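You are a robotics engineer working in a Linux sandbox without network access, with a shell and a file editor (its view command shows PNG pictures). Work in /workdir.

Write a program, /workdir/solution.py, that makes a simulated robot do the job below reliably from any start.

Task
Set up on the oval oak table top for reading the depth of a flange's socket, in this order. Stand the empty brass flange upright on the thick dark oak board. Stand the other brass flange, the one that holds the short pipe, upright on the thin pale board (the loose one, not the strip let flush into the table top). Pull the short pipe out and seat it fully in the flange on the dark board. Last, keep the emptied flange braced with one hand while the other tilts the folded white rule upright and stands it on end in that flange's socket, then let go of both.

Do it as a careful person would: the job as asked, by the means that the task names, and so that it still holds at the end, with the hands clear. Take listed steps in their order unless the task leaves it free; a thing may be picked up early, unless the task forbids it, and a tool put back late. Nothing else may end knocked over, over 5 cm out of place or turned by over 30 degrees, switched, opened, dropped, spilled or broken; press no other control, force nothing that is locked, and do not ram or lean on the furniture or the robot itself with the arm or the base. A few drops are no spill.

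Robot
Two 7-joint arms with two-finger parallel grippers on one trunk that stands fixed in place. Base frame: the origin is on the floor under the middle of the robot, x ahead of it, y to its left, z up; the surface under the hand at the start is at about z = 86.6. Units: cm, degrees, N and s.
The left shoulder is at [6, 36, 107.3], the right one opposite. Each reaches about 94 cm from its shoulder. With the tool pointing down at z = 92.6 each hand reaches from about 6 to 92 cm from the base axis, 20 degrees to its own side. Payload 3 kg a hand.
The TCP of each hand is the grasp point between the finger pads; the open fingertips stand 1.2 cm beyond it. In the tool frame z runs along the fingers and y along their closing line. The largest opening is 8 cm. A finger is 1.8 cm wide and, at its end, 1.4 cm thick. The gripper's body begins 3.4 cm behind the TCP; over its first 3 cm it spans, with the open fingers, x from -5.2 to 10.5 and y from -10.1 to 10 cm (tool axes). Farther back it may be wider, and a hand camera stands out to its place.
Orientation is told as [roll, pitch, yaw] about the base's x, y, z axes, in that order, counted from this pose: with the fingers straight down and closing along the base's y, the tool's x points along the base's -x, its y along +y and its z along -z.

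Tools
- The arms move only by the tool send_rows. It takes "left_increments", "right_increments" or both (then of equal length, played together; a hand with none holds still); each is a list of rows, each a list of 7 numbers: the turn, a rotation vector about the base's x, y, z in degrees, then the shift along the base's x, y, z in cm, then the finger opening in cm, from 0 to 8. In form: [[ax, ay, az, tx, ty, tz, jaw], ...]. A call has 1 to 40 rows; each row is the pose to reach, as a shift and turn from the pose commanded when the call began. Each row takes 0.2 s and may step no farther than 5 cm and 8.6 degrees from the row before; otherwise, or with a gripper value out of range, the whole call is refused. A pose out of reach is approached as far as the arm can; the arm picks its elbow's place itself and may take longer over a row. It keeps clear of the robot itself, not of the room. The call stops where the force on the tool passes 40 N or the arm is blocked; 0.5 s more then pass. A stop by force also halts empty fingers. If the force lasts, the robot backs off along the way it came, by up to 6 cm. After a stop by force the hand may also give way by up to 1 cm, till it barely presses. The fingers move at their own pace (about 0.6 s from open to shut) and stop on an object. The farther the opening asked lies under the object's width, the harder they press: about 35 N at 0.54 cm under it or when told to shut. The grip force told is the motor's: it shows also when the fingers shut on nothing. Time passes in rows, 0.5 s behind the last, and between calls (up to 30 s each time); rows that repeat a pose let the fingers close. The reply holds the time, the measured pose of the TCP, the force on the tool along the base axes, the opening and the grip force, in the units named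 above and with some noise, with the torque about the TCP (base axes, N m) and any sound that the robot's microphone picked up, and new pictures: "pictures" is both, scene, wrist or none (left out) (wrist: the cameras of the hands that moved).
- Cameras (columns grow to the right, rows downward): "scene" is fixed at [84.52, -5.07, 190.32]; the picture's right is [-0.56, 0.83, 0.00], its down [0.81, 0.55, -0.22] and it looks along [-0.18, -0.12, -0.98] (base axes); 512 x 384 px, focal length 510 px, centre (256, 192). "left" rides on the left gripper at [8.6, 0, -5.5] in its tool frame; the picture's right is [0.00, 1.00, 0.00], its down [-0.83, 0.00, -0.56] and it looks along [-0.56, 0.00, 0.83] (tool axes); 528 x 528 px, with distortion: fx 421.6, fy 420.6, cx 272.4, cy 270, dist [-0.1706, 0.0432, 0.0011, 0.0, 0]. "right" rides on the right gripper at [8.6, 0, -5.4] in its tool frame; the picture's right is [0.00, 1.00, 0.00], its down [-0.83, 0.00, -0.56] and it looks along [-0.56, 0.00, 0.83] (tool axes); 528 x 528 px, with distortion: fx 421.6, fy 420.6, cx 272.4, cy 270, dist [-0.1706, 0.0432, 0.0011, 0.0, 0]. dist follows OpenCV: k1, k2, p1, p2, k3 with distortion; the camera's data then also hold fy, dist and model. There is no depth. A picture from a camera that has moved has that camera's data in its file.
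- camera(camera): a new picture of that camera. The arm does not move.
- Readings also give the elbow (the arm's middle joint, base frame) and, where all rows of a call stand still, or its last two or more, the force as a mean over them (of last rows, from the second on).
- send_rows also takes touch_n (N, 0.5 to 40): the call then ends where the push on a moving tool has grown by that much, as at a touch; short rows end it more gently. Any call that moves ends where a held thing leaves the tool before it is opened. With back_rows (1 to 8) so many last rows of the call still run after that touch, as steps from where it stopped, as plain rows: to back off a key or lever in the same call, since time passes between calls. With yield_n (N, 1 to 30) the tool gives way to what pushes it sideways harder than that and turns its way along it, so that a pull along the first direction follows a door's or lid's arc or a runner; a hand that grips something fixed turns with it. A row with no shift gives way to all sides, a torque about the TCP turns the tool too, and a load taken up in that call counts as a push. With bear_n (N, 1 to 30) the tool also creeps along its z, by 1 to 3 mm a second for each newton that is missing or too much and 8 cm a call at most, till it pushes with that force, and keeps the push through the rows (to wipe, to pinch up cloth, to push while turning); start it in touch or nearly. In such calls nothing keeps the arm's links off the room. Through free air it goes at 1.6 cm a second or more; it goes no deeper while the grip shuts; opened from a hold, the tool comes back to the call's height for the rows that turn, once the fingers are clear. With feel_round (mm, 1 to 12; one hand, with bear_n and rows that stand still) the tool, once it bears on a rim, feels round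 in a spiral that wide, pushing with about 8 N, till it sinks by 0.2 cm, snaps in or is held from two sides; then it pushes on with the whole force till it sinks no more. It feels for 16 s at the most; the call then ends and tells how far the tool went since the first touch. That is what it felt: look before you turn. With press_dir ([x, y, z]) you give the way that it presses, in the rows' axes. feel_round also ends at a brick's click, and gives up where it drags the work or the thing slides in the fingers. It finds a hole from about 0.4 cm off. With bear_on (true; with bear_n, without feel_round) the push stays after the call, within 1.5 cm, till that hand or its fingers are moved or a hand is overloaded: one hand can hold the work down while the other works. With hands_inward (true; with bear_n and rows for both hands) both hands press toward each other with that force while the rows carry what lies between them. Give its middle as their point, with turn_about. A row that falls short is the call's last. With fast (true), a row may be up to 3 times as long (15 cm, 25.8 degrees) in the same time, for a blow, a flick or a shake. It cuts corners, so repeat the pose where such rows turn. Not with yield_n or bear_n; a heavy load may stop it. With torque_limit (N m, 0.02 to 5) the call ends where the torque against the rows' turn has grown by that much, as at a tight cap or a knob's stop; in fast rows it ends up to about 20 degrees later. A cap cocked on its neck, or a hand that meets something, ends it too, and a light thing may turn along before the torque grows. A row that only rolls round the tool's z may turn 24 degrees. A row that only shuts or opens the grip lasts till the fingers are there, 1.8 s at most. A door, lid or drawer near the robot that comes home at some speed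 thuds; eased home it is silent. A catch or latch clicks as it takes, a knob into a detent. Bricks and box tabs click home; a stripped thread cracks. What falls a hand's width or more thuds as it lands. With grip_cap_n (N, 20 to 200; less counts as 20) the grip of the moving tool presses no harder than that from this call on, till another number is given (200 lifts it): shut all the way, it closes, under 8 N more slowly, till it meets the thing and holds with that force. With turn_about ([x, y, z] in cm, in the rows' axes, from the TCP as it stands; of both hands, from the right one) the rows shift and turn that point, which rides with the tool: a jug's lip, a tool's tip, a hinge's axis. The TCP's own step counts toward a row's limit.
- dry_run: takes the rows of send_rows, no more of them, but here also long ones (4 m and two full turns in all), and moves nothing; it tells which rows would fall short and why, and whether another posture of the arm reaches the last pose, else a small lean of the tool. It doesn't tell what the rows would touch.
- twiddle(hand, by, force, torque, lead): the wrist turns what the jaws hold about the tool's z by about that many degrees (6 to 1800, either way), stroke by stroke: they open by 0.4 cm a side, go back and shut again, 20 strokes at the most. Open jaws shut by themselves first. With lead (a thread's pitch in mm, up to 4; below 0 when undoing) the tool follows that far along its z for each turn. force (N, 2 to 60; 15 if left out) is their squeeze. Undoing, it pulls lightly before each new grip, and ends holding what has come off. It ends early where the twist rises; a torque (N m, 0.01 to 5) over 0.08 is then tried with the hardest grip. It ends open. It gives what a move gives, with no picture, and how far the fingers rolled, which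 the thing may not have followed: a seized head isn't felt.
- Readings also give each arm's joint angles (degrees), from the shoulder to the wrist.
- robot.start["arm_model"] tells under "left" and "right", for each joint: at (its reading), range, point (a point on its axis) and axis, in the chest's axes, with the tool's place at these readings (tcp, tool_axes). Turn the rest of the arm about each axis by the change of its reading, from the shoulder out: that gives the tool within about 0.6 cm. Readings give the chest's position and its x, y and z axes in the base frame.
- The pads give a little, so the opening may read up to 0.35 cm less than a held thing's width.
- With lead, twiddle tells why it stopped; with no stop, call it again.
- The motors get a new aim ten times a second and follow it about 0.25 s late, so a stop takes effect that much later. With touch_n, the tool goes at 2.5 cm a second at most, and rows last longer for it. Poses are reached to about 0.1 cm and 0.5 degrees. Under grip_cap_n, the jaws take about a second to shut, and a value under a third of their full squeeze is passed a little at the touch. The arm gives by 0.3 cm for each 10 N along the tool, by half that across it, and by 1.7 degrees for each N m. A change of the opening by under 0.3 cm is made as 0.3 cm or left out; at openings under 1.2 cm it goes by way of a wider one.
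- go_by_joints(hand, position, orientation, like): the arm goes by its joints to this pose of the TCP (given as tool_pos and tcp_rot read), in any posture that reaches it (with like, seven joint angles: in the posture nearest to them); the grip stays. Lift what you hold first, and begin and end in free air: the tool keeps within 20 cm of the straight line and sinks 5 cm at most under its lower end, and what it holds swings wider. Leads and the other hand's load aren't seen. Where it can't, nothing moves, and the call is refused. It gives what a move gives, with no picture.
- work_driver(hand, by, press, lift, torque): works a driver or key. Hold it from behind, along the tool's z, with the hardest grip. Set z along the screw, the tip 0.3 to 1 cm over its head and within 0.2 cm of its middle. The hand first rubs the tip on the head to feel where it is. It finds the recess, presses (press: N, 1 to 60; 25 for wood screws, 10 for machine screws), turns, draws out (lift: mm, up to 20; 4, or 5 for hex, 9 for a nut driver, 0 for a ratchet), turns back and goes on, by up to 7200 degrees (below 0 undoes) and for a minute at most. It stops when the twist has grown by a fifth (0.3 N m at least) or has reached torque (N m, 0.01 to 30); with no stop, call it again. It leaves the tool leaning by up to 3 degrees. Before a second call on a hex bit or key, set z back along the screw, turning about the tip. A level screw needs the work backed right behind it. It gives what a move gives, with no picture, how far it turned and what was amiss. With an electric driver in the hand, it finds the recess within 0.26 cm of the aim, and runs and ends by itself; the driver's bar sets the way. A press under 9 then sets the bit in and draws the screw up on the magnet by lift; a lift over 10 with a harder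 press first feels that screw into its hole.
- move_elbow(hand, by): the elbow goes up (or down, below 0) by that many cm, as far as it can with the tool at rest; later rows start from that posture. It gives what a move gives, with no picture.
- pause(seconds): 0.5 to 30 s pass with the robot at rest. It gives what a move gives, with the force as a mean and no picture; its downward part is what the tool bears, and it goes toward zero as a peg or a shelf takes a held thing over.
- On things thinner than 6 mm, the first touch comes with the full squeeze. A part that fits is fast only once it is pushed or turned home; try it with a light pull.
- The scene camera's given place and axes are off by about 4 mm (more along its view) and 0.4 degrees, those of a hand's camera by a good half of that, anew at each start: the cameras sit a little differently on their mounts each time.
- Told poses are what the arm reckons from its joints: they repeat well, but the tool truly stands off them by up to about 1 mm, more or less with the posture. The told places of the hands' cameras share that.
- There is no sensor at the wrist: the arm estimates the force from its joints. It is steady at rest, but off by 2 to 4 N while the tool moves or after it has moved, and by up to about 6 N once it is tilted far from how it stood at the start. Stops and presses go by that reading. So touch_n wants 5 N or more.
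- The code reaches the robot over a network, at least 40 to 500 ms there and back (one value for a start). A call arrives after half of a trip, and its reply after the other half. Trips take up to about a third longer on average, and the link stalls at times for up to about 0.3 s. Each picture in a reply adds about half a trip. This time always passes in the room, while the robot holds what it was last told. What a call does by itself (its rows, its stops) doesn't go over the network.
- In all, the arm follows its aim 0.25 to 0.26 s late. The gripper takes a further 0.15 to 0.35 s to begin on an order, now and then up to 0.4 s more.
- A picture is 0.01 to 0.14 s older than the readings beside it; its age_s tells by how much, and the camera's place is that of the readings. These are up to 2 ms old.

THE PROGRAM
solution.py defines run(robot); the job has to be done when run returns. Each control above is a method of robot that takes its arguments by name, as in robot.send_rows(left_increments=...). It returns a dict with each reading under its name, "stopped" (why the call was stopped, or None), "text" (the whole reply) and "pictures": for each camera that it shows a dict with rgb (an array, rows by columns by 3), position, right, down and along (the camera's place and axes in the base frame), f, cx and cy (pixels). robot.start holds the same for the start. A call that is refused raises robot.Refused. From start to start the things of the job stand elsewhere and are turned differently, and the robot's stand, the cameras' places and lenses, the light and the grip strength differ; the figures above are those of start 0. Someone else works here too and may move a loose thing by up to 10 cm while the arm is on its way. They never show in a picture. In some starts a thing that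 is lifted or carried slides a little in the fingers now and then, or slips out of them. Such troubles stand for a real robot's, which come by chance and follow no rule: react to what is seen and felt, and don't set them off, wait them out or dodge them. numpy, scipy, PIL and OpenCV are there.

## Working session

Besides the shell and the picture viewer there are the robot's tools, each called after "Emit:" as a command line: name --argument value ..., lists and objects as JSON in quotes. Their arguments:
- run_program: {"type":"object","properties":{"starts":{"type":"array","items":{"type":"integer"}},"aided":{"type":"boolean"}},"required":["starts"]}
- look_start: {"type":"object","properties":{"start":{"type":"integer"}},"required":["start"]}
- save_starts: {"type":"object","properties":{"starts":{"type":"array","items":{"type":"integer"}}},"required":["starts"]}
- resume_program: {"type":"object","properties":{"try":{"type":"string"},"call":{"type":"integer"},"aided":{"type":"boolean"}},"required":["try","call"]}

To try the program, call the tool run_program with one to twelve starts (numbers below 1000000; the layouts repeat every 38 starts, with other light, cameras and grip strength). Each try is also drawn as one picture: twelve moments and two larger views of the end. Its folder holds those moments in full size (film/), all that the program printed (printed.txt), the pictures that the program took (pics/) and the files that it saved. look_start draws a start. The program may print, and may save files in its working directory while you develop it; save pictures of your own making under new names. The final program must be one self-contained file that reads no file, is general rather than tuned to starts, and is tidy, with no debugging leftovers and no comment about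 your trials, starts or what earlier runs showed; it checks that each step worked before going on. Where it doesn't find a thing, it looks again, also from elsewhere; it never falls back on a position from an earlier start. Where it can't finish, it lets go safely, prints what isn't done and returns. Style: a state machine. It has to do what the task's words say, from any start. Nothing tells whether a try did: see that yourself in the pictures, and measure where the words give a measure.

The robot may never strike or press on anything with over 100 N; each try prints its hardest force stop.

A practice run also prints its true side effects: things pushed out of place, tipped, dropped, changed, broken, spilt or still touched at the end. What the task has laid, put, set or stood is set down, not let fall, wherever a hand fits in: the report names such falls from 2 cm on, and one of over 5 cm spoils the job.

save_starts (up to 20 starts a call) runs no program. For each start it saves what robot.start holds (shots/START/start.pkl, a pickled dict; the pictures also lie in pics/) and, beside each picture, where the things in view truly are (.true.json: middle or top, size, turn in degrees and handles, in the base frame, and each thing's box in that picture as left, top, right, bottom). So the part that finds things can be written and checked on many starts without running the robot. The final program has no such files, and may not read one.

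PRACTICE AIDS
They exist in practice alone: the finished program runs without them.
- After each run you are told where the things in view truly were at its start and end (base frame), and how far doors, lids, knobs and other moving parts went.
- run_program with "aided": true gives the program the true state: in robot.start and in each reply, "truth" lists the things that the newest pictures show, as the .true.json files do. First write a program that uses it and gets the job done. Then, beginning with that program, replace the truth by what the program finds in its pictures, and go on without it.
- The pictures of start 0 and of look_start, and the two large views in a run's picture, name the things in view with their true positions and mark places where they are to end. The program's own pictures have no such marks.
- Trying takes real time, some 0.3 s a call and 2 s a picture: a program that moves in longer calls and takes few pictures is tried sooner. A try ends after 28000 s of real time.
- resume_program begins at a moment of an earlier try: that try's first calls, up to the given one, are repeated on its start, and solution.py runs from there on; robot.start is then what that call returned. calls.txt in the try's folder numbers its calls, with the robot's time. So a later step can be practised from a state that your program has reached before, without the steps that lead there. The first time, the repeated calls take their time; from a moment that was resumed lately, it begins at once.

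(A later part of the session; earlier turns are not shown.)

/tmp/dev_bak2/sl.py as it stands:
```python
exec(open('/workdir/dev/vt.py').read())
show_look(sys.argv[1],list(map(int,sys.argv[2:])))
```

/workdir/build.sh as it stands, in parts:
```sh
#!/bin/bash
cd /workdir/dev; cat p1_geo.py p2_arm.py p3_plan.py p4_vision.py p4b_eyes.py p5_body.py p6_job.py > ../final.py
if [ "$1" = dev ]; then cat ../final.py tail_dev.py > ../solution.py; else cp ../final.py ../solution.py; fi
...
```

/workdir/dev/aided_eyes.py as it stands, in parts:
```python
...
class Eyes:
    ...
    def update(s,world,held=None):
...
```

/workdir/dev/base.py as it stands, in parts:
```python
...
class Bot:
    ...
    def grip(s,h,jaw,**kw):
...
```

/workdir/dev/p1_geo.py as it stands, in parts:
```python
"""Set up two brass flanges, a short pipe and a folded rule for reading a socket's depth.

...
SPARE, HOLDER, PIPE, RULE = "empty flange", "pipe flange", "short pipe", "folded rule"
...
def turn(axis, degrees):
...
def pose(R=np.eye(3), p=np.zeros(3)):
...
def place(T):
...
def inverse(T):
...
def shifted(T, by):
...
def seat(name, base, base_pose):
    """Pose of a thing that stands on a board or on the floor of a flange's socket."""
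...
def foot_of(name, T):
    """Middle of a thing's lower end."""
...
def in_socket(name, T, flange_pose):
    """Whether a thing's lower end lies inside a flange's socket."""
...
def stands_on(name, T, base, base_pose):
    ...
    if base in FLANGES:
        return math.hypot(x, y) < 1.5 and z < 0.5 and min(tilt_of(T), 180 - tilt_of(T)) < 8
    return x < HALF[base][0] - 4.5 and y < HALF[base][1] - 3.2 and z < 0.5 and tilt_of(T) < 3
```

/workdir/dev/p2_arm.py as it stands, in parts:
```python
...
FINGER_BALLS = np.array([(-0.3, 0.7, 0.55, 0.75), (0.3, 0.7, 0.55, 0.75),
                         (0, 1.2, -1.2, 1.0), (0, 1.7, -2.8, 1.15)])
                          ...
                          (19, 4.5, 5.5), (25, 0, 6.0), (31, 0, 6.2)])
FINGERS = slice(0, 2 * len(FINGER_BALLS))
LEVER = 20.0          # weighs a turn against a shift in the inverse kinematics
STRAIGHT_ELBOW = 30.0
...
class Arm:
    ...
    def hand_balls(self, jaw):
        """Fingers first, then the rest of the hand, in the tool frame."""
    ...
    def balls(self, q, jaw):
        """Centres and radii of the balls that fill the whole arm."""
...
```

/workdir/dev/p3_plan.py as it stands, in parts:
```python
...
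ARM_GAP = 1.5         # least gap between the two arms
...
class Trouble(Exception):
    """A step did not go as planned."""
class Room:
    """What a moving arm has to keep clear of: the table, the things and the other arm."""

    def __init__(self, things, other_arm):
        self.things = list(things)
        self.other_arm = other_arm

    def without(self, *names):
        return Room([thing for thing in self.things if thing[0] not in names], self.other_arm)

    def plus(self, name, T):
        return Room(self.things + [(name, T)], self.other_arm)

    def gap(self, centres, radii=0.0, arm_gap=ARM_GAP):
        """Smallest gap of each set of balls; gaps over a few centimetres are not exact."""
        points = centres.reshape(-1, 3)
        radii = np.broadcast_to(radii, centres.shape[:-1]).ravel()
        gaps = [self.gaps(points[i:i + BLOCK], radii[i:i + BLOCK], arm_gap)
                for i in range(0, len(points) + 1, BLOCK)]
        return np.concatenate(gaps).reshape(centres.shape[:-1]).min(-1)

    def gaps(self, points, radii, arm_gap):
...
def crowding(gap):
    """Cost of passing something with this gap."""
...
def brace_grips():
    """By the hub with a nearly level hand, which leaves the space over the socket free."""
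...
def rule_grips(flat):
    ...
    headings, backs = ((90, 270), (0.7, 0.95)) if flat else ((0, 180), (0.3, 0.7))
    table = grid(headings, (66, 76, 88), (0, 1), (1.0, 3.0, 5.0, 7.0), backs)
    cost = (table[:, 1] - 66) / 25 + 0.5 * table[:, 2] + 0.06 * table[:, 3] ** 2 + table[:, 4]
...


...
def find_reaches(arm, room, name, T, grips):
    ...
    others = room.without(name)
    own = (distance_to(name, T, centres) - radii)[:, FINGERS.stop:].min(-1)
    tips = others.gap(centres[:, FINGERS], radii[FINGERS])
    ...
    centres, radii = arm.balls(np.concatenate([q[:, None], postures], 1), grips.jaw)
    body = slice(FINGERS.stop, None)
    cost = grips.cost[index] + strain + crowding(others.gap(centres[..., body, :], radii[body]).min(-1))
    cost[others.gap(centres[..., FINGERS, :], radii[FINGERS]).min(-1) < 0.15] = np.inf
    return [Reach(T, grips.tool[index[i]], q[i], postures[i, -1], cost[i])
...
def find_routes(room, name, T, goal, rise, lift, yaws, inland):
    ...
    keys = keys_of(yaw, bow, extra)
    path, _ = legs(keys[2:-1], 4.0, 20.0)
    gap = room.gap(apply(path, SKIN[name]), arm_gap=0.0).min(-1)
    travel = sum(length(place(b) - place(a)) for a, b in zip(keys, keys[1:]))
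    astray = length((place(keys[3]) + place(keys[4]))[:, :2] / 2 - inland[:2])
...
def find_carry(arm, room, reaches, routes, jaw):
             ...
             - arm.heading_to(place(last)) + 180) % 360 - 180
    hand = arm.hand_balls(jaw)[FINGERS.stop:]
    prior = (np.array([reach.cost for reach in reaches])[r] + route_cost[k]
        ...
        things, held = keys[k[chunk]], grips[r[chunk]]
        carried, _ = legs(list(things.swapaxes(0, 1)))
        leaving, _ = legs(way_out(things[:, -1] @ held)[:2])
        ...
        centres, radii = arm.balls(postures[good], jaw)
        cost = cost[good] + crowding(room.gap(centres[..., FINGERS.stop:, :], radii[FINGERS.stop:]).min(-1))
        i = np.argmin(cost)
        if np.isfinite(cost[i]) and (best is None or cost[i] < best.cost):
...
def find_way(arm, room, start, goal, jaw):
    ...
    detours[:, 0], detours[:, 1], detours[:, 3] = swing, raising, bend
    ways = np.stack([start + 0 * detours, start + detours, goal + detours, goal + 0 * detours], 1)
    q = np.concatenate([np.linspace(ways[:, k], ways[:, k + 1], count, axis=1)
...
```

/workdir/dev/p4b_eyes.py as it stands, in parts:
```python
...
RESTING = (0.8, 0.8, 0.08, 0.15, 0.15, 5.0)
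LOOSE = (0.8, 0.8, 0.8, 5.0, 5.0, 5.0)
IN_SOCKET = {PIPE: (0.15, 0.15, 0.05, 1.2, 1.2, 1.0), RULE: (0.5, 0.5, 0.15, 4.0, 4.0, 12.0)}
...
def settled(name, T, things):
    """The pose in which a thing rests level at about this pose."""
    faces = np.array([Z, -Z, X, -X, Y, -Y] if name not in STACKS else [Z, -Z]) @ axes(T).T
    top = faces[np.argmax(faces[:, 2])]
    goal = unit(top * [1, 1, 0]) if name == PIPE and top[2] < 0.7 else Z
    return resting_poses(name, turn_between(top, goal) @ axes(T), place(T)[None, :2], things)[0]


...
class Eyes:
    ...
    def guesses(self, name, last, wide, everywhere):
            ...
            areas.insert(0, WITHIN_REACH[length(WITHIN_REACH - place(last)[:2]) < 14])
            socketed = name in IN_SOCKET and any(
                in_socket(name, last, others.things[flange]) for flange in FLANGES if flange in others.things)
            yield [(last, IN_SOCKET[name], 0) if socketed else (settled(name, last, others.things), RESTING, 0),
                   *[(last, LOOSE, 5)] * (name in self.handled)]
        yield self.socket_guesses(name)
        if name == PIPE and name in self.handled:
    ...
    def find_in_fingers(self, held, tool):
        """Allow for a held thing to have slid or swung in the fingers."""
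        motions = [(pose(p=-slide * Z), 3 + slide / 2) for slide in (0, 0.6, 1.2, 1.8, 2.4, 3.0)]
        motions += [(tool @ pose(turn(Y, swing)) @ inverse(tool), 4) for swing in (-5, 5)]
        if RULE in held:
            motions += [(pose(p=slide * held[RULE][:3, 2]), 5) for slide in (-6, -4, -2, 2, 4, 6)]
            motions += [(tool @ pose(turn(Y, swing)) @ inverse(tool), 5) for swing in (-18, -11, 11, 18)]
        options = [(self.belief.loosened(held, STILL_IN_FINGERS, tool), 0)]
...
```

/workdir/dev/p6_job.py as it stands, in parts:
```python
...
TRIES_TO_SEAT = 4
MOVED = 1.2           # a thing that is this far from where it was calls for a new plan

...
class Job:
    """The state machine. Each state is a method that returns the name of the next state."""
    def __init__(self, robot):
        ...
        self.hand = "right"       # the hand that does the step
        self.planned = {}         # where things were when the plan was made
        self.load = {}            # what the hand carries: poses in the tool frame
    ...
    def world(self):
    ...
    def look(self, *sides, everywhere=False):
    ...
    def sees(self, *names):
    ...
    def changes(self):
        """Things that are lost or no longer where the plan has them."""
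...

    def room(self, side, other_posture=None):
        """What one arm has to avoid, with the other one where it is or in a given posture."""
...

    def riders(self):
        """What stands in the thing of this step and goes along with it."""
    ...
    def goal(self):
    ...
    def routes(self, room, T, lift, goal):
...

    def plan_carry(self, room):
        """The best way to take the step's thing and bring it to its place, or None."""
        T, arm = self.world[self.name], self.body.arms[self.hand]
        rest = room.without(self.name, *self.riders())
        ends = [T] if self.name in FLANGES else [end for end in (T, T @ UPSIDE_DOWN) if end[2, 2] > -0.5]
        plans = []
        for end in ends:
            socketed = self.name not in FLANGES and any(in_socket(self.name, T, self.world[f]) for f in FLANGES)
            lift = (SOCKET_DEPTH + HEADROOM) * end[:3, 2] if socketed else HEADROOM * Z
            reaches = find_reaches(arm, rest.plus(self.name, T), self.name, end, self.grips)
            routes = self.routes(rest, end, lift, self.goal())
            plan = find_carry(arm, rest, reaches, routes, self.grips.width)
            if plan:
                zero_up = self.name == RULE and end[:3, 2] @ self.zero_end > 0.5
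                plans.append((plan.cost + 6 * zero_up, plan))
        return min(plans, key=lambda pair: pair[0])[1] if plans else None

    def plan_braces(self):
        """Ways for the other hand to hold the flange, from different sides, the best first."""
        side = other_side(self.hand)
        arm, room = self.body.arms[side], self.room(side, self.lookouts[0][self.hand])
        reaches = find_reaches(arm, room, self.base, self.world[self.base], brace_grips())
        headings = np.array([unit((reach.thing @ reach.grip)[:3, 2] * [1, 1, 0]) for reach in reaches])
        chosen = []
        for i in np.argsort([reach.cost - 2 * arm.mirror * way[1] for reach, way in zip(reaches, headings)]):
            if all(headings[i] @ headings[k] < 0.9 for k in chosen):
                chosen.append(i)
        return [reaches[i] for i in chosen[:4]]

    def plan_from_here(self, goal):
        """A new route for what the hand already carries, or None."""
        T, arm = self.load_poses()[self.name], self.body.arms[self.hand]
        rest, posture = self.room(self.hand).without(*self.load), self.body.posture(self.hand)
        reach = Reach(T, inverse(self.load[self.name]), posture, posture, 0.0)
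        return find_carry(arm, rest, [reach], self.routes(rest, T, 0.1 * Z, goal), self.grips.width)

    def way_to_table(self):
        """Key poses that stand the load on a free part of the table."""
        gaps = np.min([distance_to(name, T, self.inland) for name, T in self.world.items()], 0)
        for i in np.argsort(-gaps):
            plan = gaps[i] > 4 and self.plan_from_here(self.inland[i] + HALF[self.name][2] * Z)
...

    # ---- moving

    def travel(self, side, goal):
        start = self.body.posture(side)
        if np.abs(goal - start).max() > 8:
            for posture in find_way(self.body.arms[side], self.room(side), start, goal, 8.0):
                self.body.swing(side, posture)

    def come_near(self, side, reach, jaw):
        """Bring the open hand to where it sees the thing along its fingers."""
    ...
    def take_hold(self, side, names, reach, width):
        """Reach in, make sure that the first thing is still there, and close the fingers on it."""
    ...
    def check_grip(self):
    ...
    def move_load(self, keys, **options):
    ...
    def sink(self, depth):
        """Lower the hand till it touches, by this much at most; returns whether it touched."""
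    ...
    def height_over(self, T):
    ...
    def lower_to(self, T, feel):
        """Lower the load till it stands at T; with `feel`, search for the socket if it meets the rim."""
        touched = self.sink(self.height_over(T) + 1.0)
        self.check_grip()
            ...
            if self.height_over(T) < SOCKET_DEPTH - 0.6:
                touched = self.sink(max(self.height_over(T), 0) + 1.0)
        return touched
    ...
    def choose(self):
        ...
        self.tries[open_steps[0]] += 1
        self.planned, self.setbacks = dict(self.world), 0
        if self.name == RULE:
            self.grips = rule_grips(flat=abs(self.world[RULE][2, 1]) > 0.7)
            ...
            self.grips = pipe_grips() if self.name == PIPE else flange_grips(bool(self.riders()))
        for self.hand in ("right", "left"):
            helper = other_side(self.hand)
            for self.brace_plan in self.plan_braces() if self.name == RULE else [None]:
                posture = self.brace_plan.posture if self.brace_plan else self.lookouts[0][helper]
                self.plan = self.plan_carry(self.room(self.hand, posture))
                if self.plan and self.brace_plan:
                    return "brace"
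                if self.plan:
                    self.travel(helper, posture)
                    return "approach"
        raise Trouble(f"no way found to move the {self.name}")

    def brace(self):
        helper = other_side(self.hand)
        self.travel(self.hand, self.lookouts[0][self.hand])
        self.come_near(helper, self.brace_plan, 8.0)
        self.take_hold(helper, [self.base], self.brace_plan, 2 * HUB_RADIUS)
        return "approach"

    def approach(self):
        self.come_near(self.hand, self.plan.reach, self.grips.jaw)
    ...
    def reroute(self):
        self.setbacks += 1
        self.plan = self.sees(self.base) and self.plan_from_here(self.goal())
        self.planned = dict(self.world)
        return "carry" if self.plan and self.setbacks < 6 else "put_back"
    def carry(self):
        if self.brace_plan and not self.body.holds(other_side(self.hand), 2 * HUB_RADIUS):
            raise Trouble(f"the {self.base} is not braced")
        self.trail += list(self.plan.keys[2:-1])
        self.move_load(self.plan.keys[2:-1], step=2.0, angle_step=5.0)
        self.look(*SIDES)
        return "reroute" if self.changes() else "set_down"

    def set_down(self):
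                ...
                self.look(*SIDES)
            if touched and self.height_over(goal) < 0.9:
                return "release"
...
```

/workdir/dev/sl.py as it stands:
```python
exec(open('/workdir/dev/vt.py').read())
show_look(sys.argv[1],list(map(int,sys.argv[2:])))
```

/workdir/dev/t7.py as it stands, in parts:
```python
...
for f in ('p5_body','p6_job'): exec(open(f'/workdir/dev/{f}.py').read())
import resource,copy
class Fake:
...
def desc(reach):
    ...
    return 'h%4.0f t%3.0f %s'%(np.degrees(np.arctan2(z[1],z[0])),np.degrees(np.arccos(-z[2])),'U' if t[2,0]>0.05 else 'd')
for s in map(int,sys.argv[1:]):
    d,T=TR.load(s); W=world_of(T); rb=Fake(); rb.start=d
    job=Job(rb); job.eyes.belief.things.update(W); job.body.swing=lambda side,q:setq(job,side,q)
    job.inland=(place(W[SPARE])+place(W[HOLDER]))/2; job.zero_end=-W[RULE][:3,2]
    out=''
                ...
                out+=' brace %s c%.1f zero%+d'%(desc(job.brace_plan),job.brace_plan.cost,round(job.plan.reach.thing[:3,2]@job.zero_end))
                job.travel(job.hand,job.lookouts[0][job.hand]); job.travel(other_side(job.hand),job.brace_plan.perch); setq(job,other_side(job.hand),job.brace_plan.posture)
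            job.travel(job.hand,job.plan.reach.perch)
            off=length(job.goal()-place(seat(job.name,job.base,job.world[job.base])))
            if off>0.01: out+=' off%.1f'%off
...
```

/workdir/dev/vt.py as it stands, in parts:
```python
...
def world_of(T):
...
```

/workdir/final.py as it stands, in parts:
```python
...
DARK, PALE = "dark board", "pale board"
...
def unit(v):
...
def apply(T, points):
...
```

```bash
cd /workdir/dev; python3 - <<'E'
def edit(f,*pairs):
    s=open(f).read()
    for a,b in pairs:
        assert s.count(a)==1,(a,s.count(a)); s=s.replace(a,b)
    open(f,'w').write(s)
edit('p6_job.py',
("touched = self.sink(self.height_over(T) + 1.0)","touched = self.sink(self.height_over(T) + 2.5)"),
("touched = self.sink(max(self.height_over(T), 0) + 1.0)","touched = self.sink(max(self.height_over(T), 0) + 2.5)"),
("if touched and self.height_over(goal) < 0.9:","if touched and self.height_over(goal) < (3.0 if self.name == RULE else 0.9):"))
edit('p4b_eyes.py',
('''            socketed = name in IN_SOCKET and any(
                in_socket(name, last, others.things[flange]) for flange in FLANGES if flange in others.things)
            yield [(last, IN_SOCKET[name], 0) if socketed else (settled(name, last, others.things), RESTING, 0),
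                   *[(last, LOOSE, 5)] * (name in self.handled)]
''','''            yield [(*settled(name, last, others.things), 0), *[(last, LOOSE, 6)] * (name in self.handled)]
'''),
('''    """The pose in which a thing rests level at about this pose."""
''','''    """The pose in which a thing comes to rest from about this pose, and its spread."""
    for flange in FLANGES if name in IN_SOCKET else ():
        if flange in things and in_socket(name, T, things[flange]):
            return shifted(T, (seat(name, flange, things[flange])[2, 3] - T[2, 3]) * Z), IN_SOCKET[name]
'''),
("place(T)[None, :2], things)[0]\n","place(T)[None, :2], things)[0], RESTING\n"),
("3 + slide / 2) for","4 + slide) for"),
("pose(turn(Y, swing)) @ inverse(tool), 4)","pose(turn(Y, swing)) @ inverse(tool), 5)"),
("held[RULE][:3, 2]), 5)","held[RULE][:3, 2]), 7)"),
("pose(turn(Y, swing)) @ inverse(tool), 5) for swing in (-18","pose(turn(Y, swing)) @ inverse(tool), 6) for swing in (-18"))
edit('p1_geo.py',
("return math.hypot(x, y) < 1.5 and z < 0.5 and min","return math.hypot(x, y) < 1.5 and z < (1.5 if name == RULE else 0.5) and min"))
edit('t7.py',
("job.inland=(place(W[SPARE])+place(W[HOLDER]))/2;","job.inland=np.linspace(*[foot_of(n,W[n]) for n in FLANGES],7);"),
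("W=world_of(T); rb","W=world_of(T); rng=np.random.default_rng(s+int(os.environ.get('SEED',0))); sh=rng.normal(0,0.3,3)*[1,1,0]; W={n:shifted(T,sh) for n,T in W.items()}; rb"),
("import resource,copy","import resource,copy,os"))
E
cd ..; export OMP_NUM_THREADS=1 OPENBLAS_NUM_THREADS=1; (python3 dev/t7.py $(seq 0 2 37) > /tmp/a.txt & python3 dev/t7.py $(seq 1 2 37) > /tmp/b.txt; wait); cat /tmp/a.txt /tmp/b.txt | sort -n | sed 's/ [0-9]*s//g; s/empty  r//; s/pipe f r//; s/short  r//; s/folded r//'
```

```text
0  |  h   0 t  0 d c1.3 |  h  45 t 64 U c2.0 |hort  r h  30 t 15 d c3.2 |  h 148 t 24 U c6.1 brace h-120 t 76 U c1.9 zero-1
1  |  h   0 t  0 d c1.5 |  h   0 t 64 U c2.2 |hort  r h  45 t 15 d c3.4 |  h 137 t 14 d c6.0 brace h-120 t 76 U c1.9 zero-1
2  |  h  15 t 15 d c1.9 |  h   0 t 64 U c2.2 |hort  r h  30 t 15 d c3.3 |  h -49 t  2 d c11.5 brace h-120 t 76 U c1.9 zero-1
3  |  h   0 t 15 d c2.0 |  h   0 t 64 U c2.2 |hort  r h  15 t 28 d c3.9 |  h 145 t 24 d c8.9 brace h-120 t 76 U c2.2 zero+1
4  |  h   0 t 30 d c3.7 |  h -15 t 64 U c3.2 off1.7 |hort  r h   0 t  0 d c2.7 |  h 103 t 24 U c7.1 brace h-120 t 76 U c1.3 zero-1
5  |  h   0 t 15 d c2.0 |  h   0 t 64 U c2.2 |hort  r h  15 t 15 d c3.4 |  h 152 t 24 U c9.7 brace h-120 t 76 U c1.9 zero-1
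6  |  h   0 t  0 d c1.4 |  h   0 t 64 U c2.2 |hort  r h   0 t  0 d c2.6 |  h 138 t 14 d c6.3 brace h-120 t 76 U c1.9 zero+1
7  |  h   0 t  0 d c2.1 |  h  45 t 64 U c2.0 |hort  r h   0 t  0 d c2.9 |  h-125 t 14 U c8.2 brace h-120 t 76 U c1.9 zero-1
8  |  h   0 t  0 d c1.8 |  h  45 t 64 U c2.0 |hort  r h  45 t 15 d c3.4 |  h -41 t 24 U c5.6 brace h-120 t 76 U c1.9 zero-1
9  |  h   0 t 15 d c1.9 |  h  45 t 64 U c2.1 |hort  r h  30 t 28 d c3.9 |  h -36 t 14 U c6.3 brace h-120 t 76 U c1.9 zero-1
10  |  h   0 t 30 d c3.7 |  h  45 t 64 U c2.0 |hort  r h   0 t 40 d c4.6 |  h  -4 t 24 U c6.1 brace h-120 t 76 U c1.8 zero-1
11  |  h   0 t  0 d c1.7 |  h  45 t 64 U c2.0 |hort  r h   0 t  0 d c2.8 |  h -19 t 24 U c6.0 brace h-120 t 76 U c1.9 zero-1
12  |  h  15 t 15 d c2.0 |  h   0 t 64 U c2.2 |hort  r h  30 t 15 d c3.4 |  h 145 t 14 d c6.0 brace h-120 t 76 U c1.9 zero-1
13  |  h   0 t 30 d c2.5 |  h  45 t 64 U c2.0 |hort  r h   0 t  0 d c3.3 |  h -95 t 24 U c5.7 brace h-120 t 76 U c2.2 zero-1
14  |  h  15 t 15 d c1.9 |  h  45 t 64 U c2.0 |hort  r h  15 t 15 d c3.3 |  h-176 t 24 U c5.4 brace h-120 t 76 U c1.9 zero-1
15  |  h   0 t 15 d c2.0 |  h -15 t 64 U c2.9 |hort  r h  15 t 15 d c3.4 |  h -46 t  2 d c8.0 brace h-120 t 76 U c1.9 zero-1
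16  |  h  15 t 15 d c2.0 |  h  45 t 64 U c2.2 |hort  r h  30 t 28 d c3.9 |  h 147 t 14 d c5.6 brace h-120 t 76 U c1.9 zero-1
17  |  h  30 t 30 d c2.5 |  h   0 t 64 U c2.9 off0.4 |hort  r h   0 t 28 d c4.0 |  h 104 t 14 d c6.7 brace h-120 t 76 U c1.9 zero-1
18  |  h  15 t 15 d c1.8 |  h  45 t 64 U c2.0 |hort  r h  15 t 15 d c3.2 |  h   6 t 14 d c6.8 brace h-120 t 76 U c1.9 zero-1
19  |  h  15 t 15 d c1.9 |  h   0 t 64 U c2.2 |hort  r h  30 t 15 d c3.3 |  h 133 t 14 d c6.0 brace h-120 t 76 U c1.9 zero-1
20  |  h  45 t 30 d c2.6 |  h   0 t 64 U c2.2 |hort  r h   0 t 28 d c4.0 |  h 109 t 14 d c5.7 brace h-120 t 76 U c1.9 zero-1
21  |  h -30 t 30 d c2.5 |  h  45 t 64 U c2.0 |hort  r h   0 t  0 d c2.8 |  h-145 t  2 d c13.1 brace h-120 t 76 U c1.9 zero-1
22  |  h  15 t 15 d c2.0 |  h -15 t 64 U c3.0 |hort  r h  30 t 28 d c3.9 |  h -61 t 14 U c7.3 brace h-120 t 76 U c1.9 zero-1
23  |  h  30 t 30 d c2.5 |  h  45 t 64 U c2.0 |hort  r h   0 t 28 d c3.9 |  h -23 t 24 U c5.4 brace h-120 t 76 U c1.9 zero-1
24  |  h   0 t 30 d c2.6 |  h  45 t 64 U c2.2 |hort  r h   0 t  0 d c2.8 |  h 153 t 24 U c6.2 brace h-120 t 76 U c1.9 zero-1
25  |  h   0 t 66 U c7.8 |  h  45 t 64 U c2.2 |hort  r h  45 t 52 d c5.2 |  h -34 t 24 U c5.5 brace h-120 t 76 U c1.9 zero-1
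26  |  h   0 t 15 d c1.9 |  h  45 t 64 U c2.3 |hort  r h  30 t 15 d c3.3 |  h  45 t 14 d c6.6 brace h-120 t 76 U c1.9 zero-1
27  |  h   0 t 15 d c1.9 |  h  45 t 64 U c2.0 |hort  r h  15 t 28 d c3.8 |  h  -5 t 14 d c6.5 brace h-120 t 76 U c1.9 zero-1
28  |  h  15 t 30 d c2.6 |  h  45 t 64 U c2.0 |hort  r h   0 t 40 d c4.4 |  h -12 t 24 U c6.2 brace h-120 t 76 U c1.9 zero-1
29  |  h -30 t 15 d c2.0 |  h   0 t 64 U c2.2 |hort  r h   0 t  0 d c2.8 |  h 139 t 14 d c5.8 brace h-120 t 76 U c1.9 zero-1
30  |  h   0 t 30 d c2.5 |  h  60 t 64 U c2.6 |hort  r h   0 t 40 d c4.4 |  h -64 t 14 U c7.0 brace h-120 t 76 U c1.9 zero-1
31  |  h  30 t 15 d c2.0 |  h   0 t 64 U c2.2 |hort  r h  30 t 15 d c3.3 |  h -56 t 24 U c5.5 brace h-120 t 76 U c1.9 zero-1
32  |  h   0 t 30 d c3.3 |  h  45 t 64 U c2.0 |hort  r h   0 t 40 d c4.6 |  h 150 t 14 d c6.0 brace h-120 t 76 U c1.9 zero-1
33  |  h   0 t  0 d c1.6 |  h -15 t 64 U c3.1 |hort  r h   0 t  0 d c2.8 |  h -46 t  2 d c11.6 brace h -15 t 76 U c3.2 zero+1
34  |  h   0 t  0 d c1.5 |  h   0 t 64 U c2.2 |hort  r h   0 t  0 d c2.7 |  h 128 t 14 d c6.3 brace h-120 t 76 U c1.9 zero-1
35  |  h   0 t  0 d c1.3 |  h  60 t 64 U c2.3 |hort  r h  45 t 15 d c3.4 |  h  45 t 14 d c6.7 brace h-120 t 76 U c1.9 zero-1
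36  |  h -30 t 15 d c2.1 |  h  45 t 64 U c2.3 |hort  r h  30 t 15 d c3.4 |  h  45 t 14 d c6.7 brace h-105 t 76 U c2.8 zero-1
37  |  h -30 t 15 d c1.8 |  h  45 t 64 U c2.3 |hort  r h   0 t  0 d c2.7 |  h  45 t 14 d c7.6 brace h-120 t 76 U c1.9 zero-1
213.272
213.324
```

```bash
cd /workdir; cat > dev/t13.py <<'E'
"""offline: rule step options"""
src=open('/workdir/dev/t7.py').read(); exec(src[:src.index('for s in map')])
for s in map(int,sys.argv[1:]):
    d,T=TR.load(s); W=world_of(T); rb=Fake(); rb.start=d
    job=Job(rb); job.world.update(W); job.zero_end=-W[RULE][:3,2]; job.inland=np.linspace(*[foot_of(n,W[n]) for n in FLANGES],7)
    for n,b in STEPS[:3]: job.world[n]=pose(p=place(seat(n,b,job.world[b])))
    print(s,'rule',place(W[RULE]),W[RULE][:3,2],'pale',place(W[PALE]),'dark',place(W[DARK]))
    job.name,job.base=STEPS[3]; job.grips=rule_grips(False)
    for job.hand in ('right','left'):
        for b in job.plan_braces():
            room=job.room(job.hand,b.posture); arm=job.body.arms[job.hand]; rest=room.without(RULE); out=''
            for end in (W[RULE],W[RULE]@UPSIDE_DOWN):
                re=find_reaches(arm,room,RULE,end,job.grips); ro=job.routes(rest,end,HEADROOM*Z,job.goal()); p=find_carry(arm,rest,re,ro,1.7)
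                out+=' | reaches %d routes %d %s'%(len(re),len(ro[0]),p and '%s at %.0f c%.1f'%(desc(p.reach),p.reach.grip[2,3],p.cost))
            print('  ',job.hand,'brace',desc(b),'c%.1f'%b.cost,out,flush=True)
E
export OMP_NUM_THREADS=1 OPENBLAS_NUM_THREADS=1; python3 dev/t13.py 33 3 > /tmp/a.txt & python3 dev/t13.py 21 2 > /tmp/b.txt; wait; cat /tmp/a.txt /tmp/b.txt; ls runs/010_start33/
```

```text
33 rule [74.  -8.6 92.1] [ 0.69 -0.72  0.  ] pale [60.8 -8.5 91. ] dark [ 75.1 -41.9  92.3]
   right brace h -90 t 76 U c3.2  | reaches 0 routes 57 None | reaches 0 routes 57 None
   right brace h -60 t 76 U c3.2  | reaches 3 routes 57 None | reaches 0 routes 57 None
   right brace h -15 t 76 U c3.2  | reaches 22 routes 57 None | reaches 4 routes 57 h -46 t  2 d at 1 c11.7
   right brace h  45 t 76 U c1.4  | reaches 15 routes 57 None | reaches 0 routes 57 None
   left brace h  60 t 76 U c1.8  | reaches 0 routes 57 None | reaches 0 routes 57 None
   left brace h  90 t 76 U c3.2  | reaches 0 routes 57 None | reaches 0 routes 57 None
   left brace h   0 t 76 U c3.2  | reaches 0 routes 57 None | reaches 1 routes 57 None
   left brace h -30 t 76 U c3.2  | reaches 0 routes 57 None | reaches 0 routes 57 None
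3 rule [ 59.6 -21.1  92.1] [-0.82  0.57  0.  ] pale [ 64.3 -12.   91. ] dark [ 85.8 -41.5  92.3]
   right brace h-120 t 76 U c1.9  | reaches 0 routes 57 None | reaches 94 routes 57 h 145 t 24 d at 7 c9.0
   right brace h -90 t 76 U c3.2  | reaches 0 routes 57 None | reaches 181 routes 57 h 145 t 24 U at 5 c7.5
   right brace h -60 t 76 U c3.2  | reaches 0 routes 57 None | reaches 181 routes 57 h 145 t 24 U at 5 c8.1
   right brace h -15 t 76 U c3.2  | reaches 0 routes 57 None | reaches 80 routes 57 h 145 t 24 U at 7 c12.2
   left brace h -15 t 76 U c3.2  | reaches 0 routes 57 None | reaches 0 routes 57 None
   left brace h -45 t 76 U c3.2  | reaches 0 routes 57 None | reaches 0 routes 57 None
21 rule [ 67.9 -30.6  92.1] [0.82 0.57 0.  ] pale [64.3 -4.9 91. ] dark [ 76.3 -40.2  92.3]
   right brace h-120 t 76 U c1.9  | reaches 16 routes 57 h-145 t  2 d at 7 c13.1 | reaches 43 routes 57 h  35 t 24 d at 5 c10.7
   right brace h -90 t 76 U c3.2  | reaches 16 routes 57 h-145 t  2 d at 7 c13.4 | reaches 43 routes 57 h  35 t 14 d at 5 c10.3
   right brace h -60 t 76 U c3.2  | reaches 16 routes 57 h-145 t  2 d at 7 c12.9 | reaches 43 routes 57 h  35 t 14 d at 5 c10.5
   right brace h -15 t 76 U c3.2  | reaches 16 routes 57 h-145 t  2 d at 7 c12.8 | reaches 43 routes 57 h  35 t 14 d at 5 c11.7
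   left brace h  60 t 76 U c1.8  | reaches 0 routes 57 None | reaches 0 routes 57 None
   left brace h  90 t 76 U c3.2  | reaches 0 routes 4 None | reaches 0 routes 4 None
   left brace h   0 t 76 U c3.2  | reaches 0 routes 57 None | reaches 0 routes 57 None
   left brace h -30 t 76 U c3.2  | reaches 0 routes 57 None | reaches 0 routes 57 None
2 rule [ 57.2 -20.9  92.1] [-0.66  0.75  0.  ] pale [60.8 -8.5 91. ] dark [ 84.3 -33.4  92.3]
   right brace h-120 t 76 U c1.9  | reaches 21 routes 57 h -49 t  2 d at 1 c11.5 | reaches 237 routes 57 h 131 t 14 d at 1 c6.3
   right brace h -90 t 76 U c3.2  | reaches 21 routes 57 h -49 t  2 d at 1 c10.1 | reaches 237 routes 57 h 131 t 24 d at 3 c6.5
   right brace h -60 t 76 U c3.2  | reaches 10 routes 57 h -49 t  2 d at 1 c10.3 | reaches 237 routes 57 h 131 t 24 U at 1 c7.4
   right brace h -15 t 76 U c3.2  | reaches 0 routes 57 None | reaches 144 routes 57 h 131 t 24 U at 5 c9.7
   left brace h 105 t 76 U c3.2  | reaches 0 routes 0 None | reaches 0 routes 0 None
   left brace h   0 t 76 U c3.2  | reaches 0 routes 57 None | reaches 0 routes 57 None
   left brace h -30 t 76 U c3.2  | reaches 0 routes 57 None | reaches 0 routes 57 None
   left brace h -60 t 76 U c5.6  | reaches 0 routes 57 None | reaches 0 routes 57 None
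calls.txt
film
film.png
look00.pkl
look01.pkl
look02.pkl
look03.pkl
look04.pkl
look05.pkl
look06.pkl
look07.pkl
look08.pkl
look09.pkl
look10.pkl
look11.pkl
look12.pkl
look13.pkl
look14.pkl
look15.pkl
look16.pkl
look17.pkl
look18.pkl
look19.pkl
look20.pkl
look21.pkl
look22.pkl
look23.pkl
look24.pkl
look25.pkl
look26.pkl
look27.pkl
look28.pkl
look29.pkl
look30.pkl
look31.pkl
look32.pkl
look33.pkl
look34.pkl
look35.pkl
look36.pkl
look37.pkl
pics
printed.txt
solution.py
trace.txt
```

```bash
cd /workdir; python3 - <<'E'
exec(open('/workdir/dev/ed.py').read()) if False else None
open('/workdir/dev/ed.py','w').write('''def edit(f,*pairs):
    f='/workdir/dev/'+f; s=open(f).read()
    for a,b in pairs:
        assert s.count(a)==1,(a,s.count(a)); s=s.replace(a,b)
    open(f,'w').write(s)
''')
exec(open('/workdir/dev/ed.py').read())
edit('p6_job.py',("headings[i] @ headings[k] < 0.9 for","headings[i] @ headings[k] < 0.99 for"),("chosen[:4]","chosen[:12]"))
edit('p3_plan.py',("(0, 1), (1.0, 3.0, 5.0, 7.0), backs)","(0, 1), (-1.0, 1.0, 3.0, 5.0, 7.0, 8.5), backs)"),("grid(headings, (66, 76, 88),","grid(headings, (66, 76, 88, 100),"))
E
export OMP_NUM_THREADS=1 OPENBLAS_NUM_THREADS=1; python3 dev/t13.py 33 > /tmp/a.txt & python3 dev/t13.py 3 > /tmp/b.txt; wait; cat /tmp/a.txt /tmp/b.txt | grep -v "^   left"; python3 dev/sl.py 010_start33 22
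```

```text
33 rule [74.  -8.6 92.1] [ 0.69 -0.72  0.  ] pale [60.8 -8.5 91. ] dark [ 75.1 -41.9  92.3]
   right brace h -90 t 76 U c3.2  | reaches 4 routes 57 None | reaches 0 routes 57 None
   right brace h -75 t 76 U c3.2  | reaches 15 routes 57 h -46 t 10 U at 7 c21.5 | reaches 12 routes 57 None
   right brace h -60 t 76 U c3.2  | reaches 19 routes 57 None | reaches 18 routes 57 None
   right brace h -15 t 76 U c3.2  | reaches 73 routes 57 None | reaches 51 routes 57 h -46 t  2 d at 1 c11.7
   right brace h  45 t 76 U c1.4  | reaches 35 routes 57 None | reaches 29 routes 57 None
   right brace h  30 t 76 U c1.9  | reaches 73 routes 57 None | reaches 41 routes 57 None
   right brace h   0 t 76 U c3.2  | reaches 84 routes 57 None | reaches 58 routes 57 None
   right brace h  15 t 76 U c2.8  | reaches 83 routes 57 None | reaches 60 routes 57 None
3 rule [ 59.6 -21.1  92.1] [-0.82  0.57  0.  ] pale [ 64.3 -12.   91. ] dark [ 85.8 -41.5  92.3]
   right brace h-120 t 76 U c1.9  | reaches 12 routes 57 h -35 t 24 U at 8 c14.1 | reaches 178 routes 57 h 145 t 24 d at 7 c9.0
   right brace h-105 t 76 U c2.8  | reaches 0 routes 57 None | reaches 225 routes 57 h 145 t 14 d at 7 c8.1
   right brace h -90 t 76 U c3.2  | reaches 0 routes 57 None | reaches 297 routes 57 h 145 t 24 U at 5 c7.5
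   right brace h -75 t 76 U c3.2  | reaches 0 routes 57 None | reaches 297 routes 57 h 145 t 24 U at 5 c8.8
   right brace h -60 t 76 U c3.2  | reaches 0 routes 57 None | reaches 297 routes 57 h 145 t 24 U at 5 c8.1
   right brace h -15 t 76 U c3.2  | reaches 0 routes 57 None | reaches 141 routes 57 h 145 t 24 U at 8 c12.0
   right brace h   0 t 76 U c4.2  | reaches 0 routes 48 None | reaches 68 routes 48 h 145 t 24 U at 8 c16.9
   right brace h -30 t 76 U c7.0  | reaches 0 routes 57 None | reaches 215 routes 57 h 145 t 24 U at 5 c8.4
```

View /workdir/runs/010_start33/film.png

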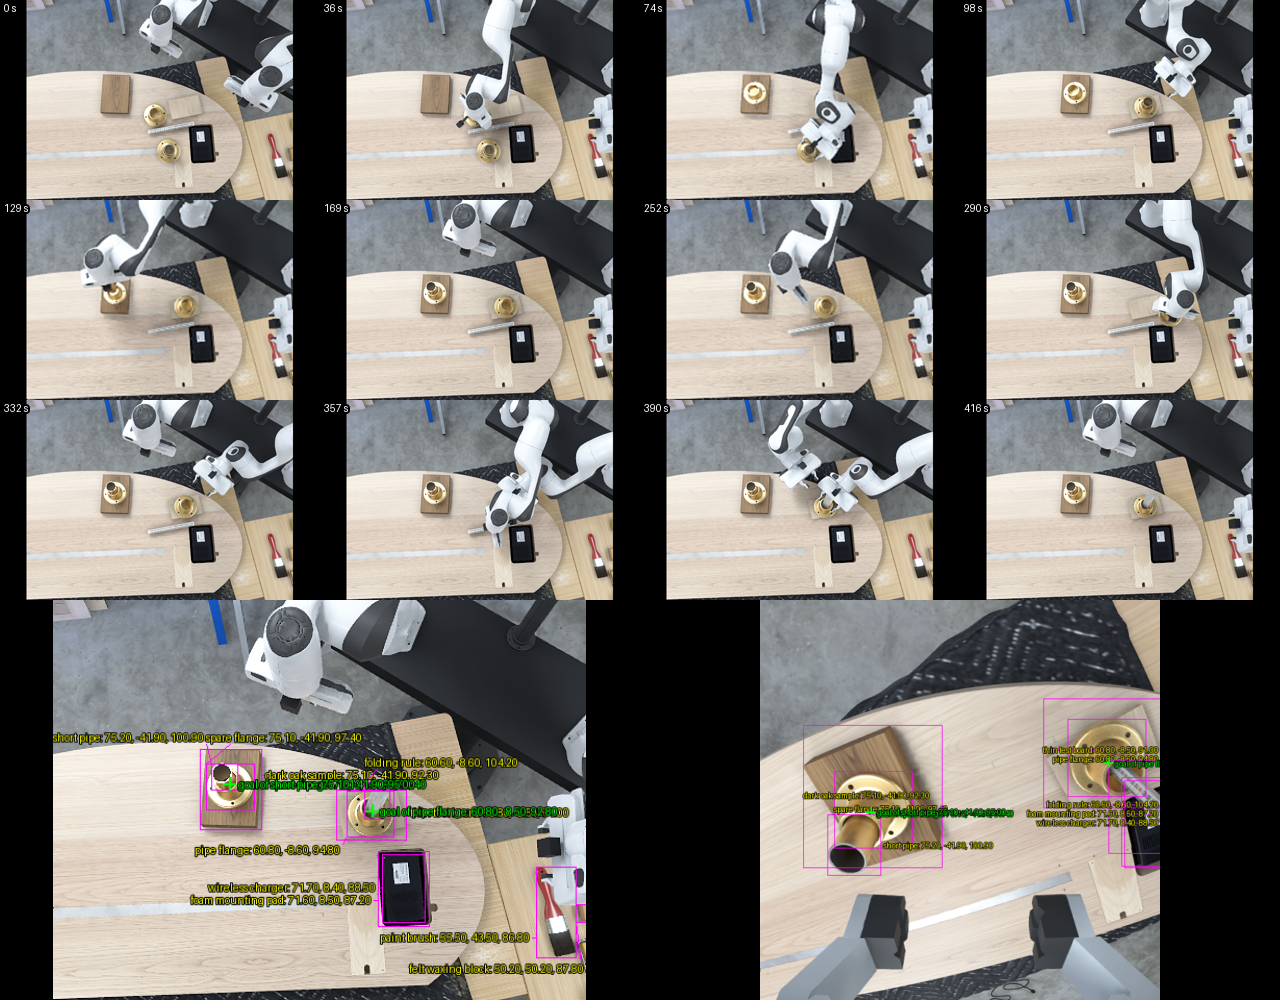

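```bash
cd /workdir; python3 - <<'E'
exec(open('/workdir/dev/ed.py').read())
edit('p6_job.py',("headings[i] @ headings[k] < 0.99 for","headings[i] @ headings[k] < 0.9 for"),("chosen[:12]","chosen[:4]"))
edit('p3_plan.py',("(0, 1), (-1.0, 1.0, 3.0, 5.0, 7.0, 8.5), backs)","(0, 1), (1.0, 3.0, 5.0, 7.0), backs)"),("grid(headings, (66, 76, 88, 100),","grid(headings, (66, 76, 88),"),
('''    """What a moving arm has to keep clear of: the table, the things and the other arm."""

    def __init__(self, things, other_arm):
        self.things = list(things)
        self.other_arm = other_arm

    def without(self, *names):
        return Room([thing for thing in self.things if thing[0] not in names], self.other_arm)

    def plus(self, name, T):
        return Room(self.things + [(name, T)], self.other_arm)
''','''    """What a moving arm has to keep clear of: the table, the things and the other arm.

    The other arm may be elsewhere at first, and come to its place during a carry.
    """

    def __init__(self, things, other_arm, other_at_first=None):
        self.things = list(things)
        self.other_arm, self.other_at_first = other_arm, other_at_first or other_arm

    def without(self, *names):
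        return Room([thing for thing in self.things if thing[0] not in names], self.other_arm, self.other_at_first)

    def at_first(self):
        return Room(self.things, self.other_at_first)

    def gap_along(self, early, centres, radii=0.0, arm_gap=ARM_GAP):
        """Smallest gap on each path, which passes so many poses before the other arm comes."""
        return np.minimum(self.at_first().gap(centres[:, :early], radii, arm_gap).min(-1),
                          self.gap(centres[:, early - 1:], radii, arm_gap).min(-1))
'''),
('''    path, _ = legs(keys[2:-1], 4.0, 20.0)
    gap = room.gap(apply(path, SKIN[name]), arm_gap=0.0).min(-1)
''','''    path, numbers = legs(keys[2:-1], 4.0, 20.0)
    gap = room.gap_along(sum(numbers == 0), apply(path, SKIN[name]), arm_gap=0.0)
'''),
("carried, _ = legs(list","carried, numbers = legs(list"),
('''        cost = cost[good] + crowding(room.gap(centres[..., FINGERS.stop:, :], radii[FINGERS.stop:]).min(-1))
''','''        cost = cost[good] + crowding(room.gap_along(sum(numbers <= 2), centres[..., BULK, :], radii[BULK]))
'''),
("hand = arm.hand_balls(jaw)[FINGERS.stop:]","hand = arm.hand_balls(jaw)[BULK]"),
("radii)[:, FINGERS.stop:].min(-1)","radii)[:, BULK].min(-1)"),
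('''    body = slice(FINGERS.stop, None)
    cost = grips.cost[index] + strain + crowding(others.gap(centres[..., body, :], radii[body]).min(-1))
''','''    cost = grips.cost[index] + strain + crowding(others.gap(centres[..., BULK, :], radii[BULK]).min(-1))
'''),
("    ways = np.stack([start + 0","    ways = np.stack([start + 0"))
edit('p2_arm.py',("FINGERS = slice(0, 2 * len(FINGER_BALLS))\n","FINGERS, BULK = slice(2 * len(FINGER_BALLS)), slice(2 * len(FINGER_BALLS), None)\n"))
s=open('/workdir/dev/p6_job.py').read()
i=s.index('    def room(self, side'); j=s.index('    def riders(self)')
k=s.index('    def plan_carry(self'); l=s.index('    def plan_from_here(self')
m=s.index('        for self.hand in ("right", "left"):'); n=s.index('    def approach(self)')
edit('p6_job.py',(s[i:j],'''    def room(self, side, *postures):
        """What one arm has to avoid, with the other one where it is or in these postures."""
        other = other_side(side)
        if not postures:
            return Room(self.world.items(), self.body.balls(other))
        centres, radii = self.body.arms[other].balls(np.array(postures), 8.0)
        return Room(self.world.items(), (np.concatenate(centres), np.tile(radii, len(postures))))

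'''),(s[k:l],'''    def plan_carry(self, room):
        """The best way to take the step's thing and bring it to its place, or None."""
        T, arm = self.world[self.name], self.body.arms[self.hand]
        first, rest = room.without(*self.riders()).at_first(), room.without(self.name, *self.riders())
        socketed = self.name not in FLANGES and any(in_socket(self.name, T, self.world[f]) for f in FLANGES)
        plans = []
        for end in [T] if self.name in FLANGES else [end for end in (T, T @ UPSIDE_DOWN) if end[2, 2] > -0.5]:
            lift = (SOCKET_DEPTH + HEADROOM) * end[:3, 2] if socketed else HEADROOM * Z
            reaches = find_reaches(arm, first, self.name, end, self.grips)
            plan = find_carry(arm, rest, reaches, self.routes(rest, end, lift, self.goal()), self.grips.width)
            if plan:
                plan.cost += 6 * (self.name == RULE and end[:3, 2] @ self.zero_end > 0.5)
                plans.append(plan)
        return min(plans, key=lambda plan: plan.cost, default=None)

    def plan_braces(self, *gone):
        """Ways for the other hand to hold the flange, from different sides, the best first."""
        side = other_side(self.hand)
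        arm, room = self.body.arms[side], self.room(side, self.lookouts[0][self.hand]).without(*gone)
        reaches = find_reaches(arm, room, self.base, self.world[self.base], brace_grips())
        headings = np.array([unit((reach.thing @ reach.grip)[:3, 2] * [1, 1, 0]) for reach in reaches])
        chosen = []
        for i in np.argsort([reach.cost - 2 * arm.mirror * way[1] for reach, way in zip(reaches, headings)]):
            if all(headings[i] @ headings[k] < 0.9 for k in chosen):
                chosen.append(i)
        return [reaches[i] for i in chosen[:4]]

    def plan_step(self):
        """The best carry, the brace that goes with it, and whether the rule is fetched before bracing."""
        waiting = self.room(self.hand, self.lookouts[0][other_side(self.hand)])
        if self.name != RULE:
            return self.plan_carry(waiting), None, False
        best, lowest = (None, None, False), np.inf
        for pair in itertools.zip_longest(self.plan_braces(), self.plan_braces(RULE)):
            for brace, fetch in zip(pair, (False, True)):
                if brace is None or lowest < EASY:
                    continue
                room = self.room(self.hand, brace.posture, *[brace.perch] * fetch)
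                plan = self.plan_carry(Room(room.things, room.other_arm, fetch and waiting.other_arm))
                if plan and plan.cost + 2 * fetch < lowest:
                    best, lowest = (plan, brace, fetch), plan.cost + 2 * fetch
        return best

'''),(s[m:n],'''        for self.hand in ("right", "left"):
            self.plan, self.brace_plan, fetch = self.plan_step()
            if self.plan and self.brace_plan and not fetch:
                self.travel(self.hand, self.lookouts[0][self.hand])
                return "brace"
            if self.plan:
                self.travel(other_side(self.hand), self.lookouts[0][other_side(self.hand)])
                return "approach"
        raise Trouble(f"no way found to move the {self.name}")

    def brace(self):
        helper = other_side(self.hand)
        self.come_near(helper, self.brace_plan, 8.0)
        self.take_hold(helper, [self.base], self.brace_plan, 2 * HUB_RADIUS)
        return "carry" if self.load else "approach"

'''),
('''        if self.brace_plan and not self.body.holds(other_side(self.hand), 2 * HUB_RADIUS):
            raise Trouble(f"the {self.base} is not braced")
        self.trail += list(self.plan.keys[2:-1])
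        self.move_load(self.plan.keys[2:-1], step=2.0, angle_step=5.0)
        self.look(*SIDES)
        return "reroute" if self.changes() else "set_down"
''','''        """Follow the route; the rule goes only as far as it stays flat till its flange is braced."""
        unbraced = self.brace_plan and not self.body.holds(other_side(self.hand), 2 * HUB_RADIUS)
        keys = list(self.plan.keys[2:4] if unbraced else self.plan.keys[2:-1])
        self.plan.keys = self.plan.keys[len(keys):]
        self.trail += keys
        self.move_load(keys, step=2.0, angle_step=5.0)
        self.look(*SIDES)
        return "reroute" if self.changes() else "brace" if unbraced else "set_down"
'''),
('''MOVED = 1.2 ''','''EASY = 9.5            # a plan that costs less than this is good enough
MOVED = 1.2 '''))
E
grep -n "def look" -A10 dev/p6_job.py
```

```text
50:    def look(self, *sides, everywhere=False):
51-        views = self.body.views(sides)
52-        if self.load:
53-            self.check_grip()
54-        hand = self.hand if self.hand in sides else sides[0]
55-        tool = self.body.tool(hand)
56-        self.eyes.look(views, hand, tool, self.load_poses(), everywhere)
57-        self.load = {name: inverse(tool) @ self.world[name] for name in self.load}
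58-
59-    def sees(self, *names):
60-        return set(names) <= set(self.world) - self.eyes.unsettled
```

```bash
cd /workdir; python3 - <<'E'
exec(open('/workdir/dev/ed.py').read())
edit('p6_job.py',
('''        views = self.body.views(sides)
        if self.load:
            self.check_grip()
        hand = self.hand if self.hand in sides else sides[0]
        tool = self.body.tool(hand)
''','''        """Look with the scene camera and these hands, and with a hand that carries something."""
        hand = self.hand if self.load or self.hand in sides else sides[0]
        views, tool = self.body.views({hand, *sides}), self.body.tool(hand)
        if self.load:
            self.check_grip()
'''),
('''        self.planned, self.setbacks = dict(self.world), 0
''','''        self.planned, self.setbacks, self.braced = dict(self.world), 0, False
'''),
('''        self.planned = {}   ''','''        self.braced = False       # whether the other hand has taken hold of the flange
        self.planned = {}   '''),
('''2 * HUB_RADIUS)
        return "carry" if''','''2 * HUB_RADIUS)
        self.braced = True
        return "carry" if'''),
('''        self.plan = self.sees(self.base) and self.plan_from_here(self.goal())
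''','''        self.plan = self.sees(self.base) and not self.fetching and self.plan_from_here(self.goal())
'''),
('''        unbraced = self.brace_plan and not self.body.holds(other_side(self.hand), 2 * HUB_RADIUS)
        keys = list(self.plan.keys[2:4] if unbraced else self.plan.keys[2:-1])
''','''        if self.braced and not self.body.holds(other_side(self.hand), 2 * HUB_RADIUS):
            raise Trouble(f"the {self.base} is no longer braced")
        keys = list(self.plan.keys[2:4] if self.fetching else self.plan.keys[2:-1])
'''),
('"brace" if unbraced else','"brace" if self.fetching else'),
('''    # ---- moving

''','''    # ---- moving

    @property
    def fetching(self):
        return self.name == RULE and not self.braced

'''))
edit('t7.py',("                job.travel(job.hand,job.lookouts[0][job.hand]);","                out+=' '+st+' at %.0f'%job.plan.reach.grip[2,3]; job.travel(job.hand,job.lookouts[0][job.hand]);"),
("            job.travel(job.hand,job.plan.reach.perch)\n","            if k<3 or st=='brace': job.travel(job.hand,job.plan.reach.perch)\n"))
E
export OMP_NUM_THREADS=1 OPENBLAS_NUM_THREADS=1; (python3 dev/t7.py 33 2 3 6 > /tmp/a.txt & python3 dev/t7.py 21 5 15 7 > /tmp/b.txt; wait); cat /tmp/a.txt /tmp/b.txt | sed 's/ |.*| folded//'
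```

```text
33  r h 134 t  2 d c11.9 brace h-120 t 76 U c1.9 zero-1 approach at 1 30s
2  r h -49 t  2 d c10.1 brace h -90 t 76 U c3.2 zero-1 brace at 1 40s
3  r h -35 t 24 U c8.6 brace h-120 t 76 U c2.2 zero-1 approach at 7 43s
6  r h 138 t 14 d c12.3 brace h-120 t 76 U c1.9 zero+1 brace at 3 40s
211.768
21  r h-145 t  2 d c12.8 brace h -15 t 76 U c3.2 zero-1 brace at 7 34s
5  r h 152 t 14 d c7.3 brace h-120 t 76 U c1.9 zero-1 approach at 5 14s
15  r h -46 t  2 d c8.0 brace h-120 t 76 U c1.9 zero-1 brace at 1 4s
7  r h-125 t 14 U c8.2 brace h-120 t 76 U c1.9 zero-1 brace at 5 3s
203.028
```

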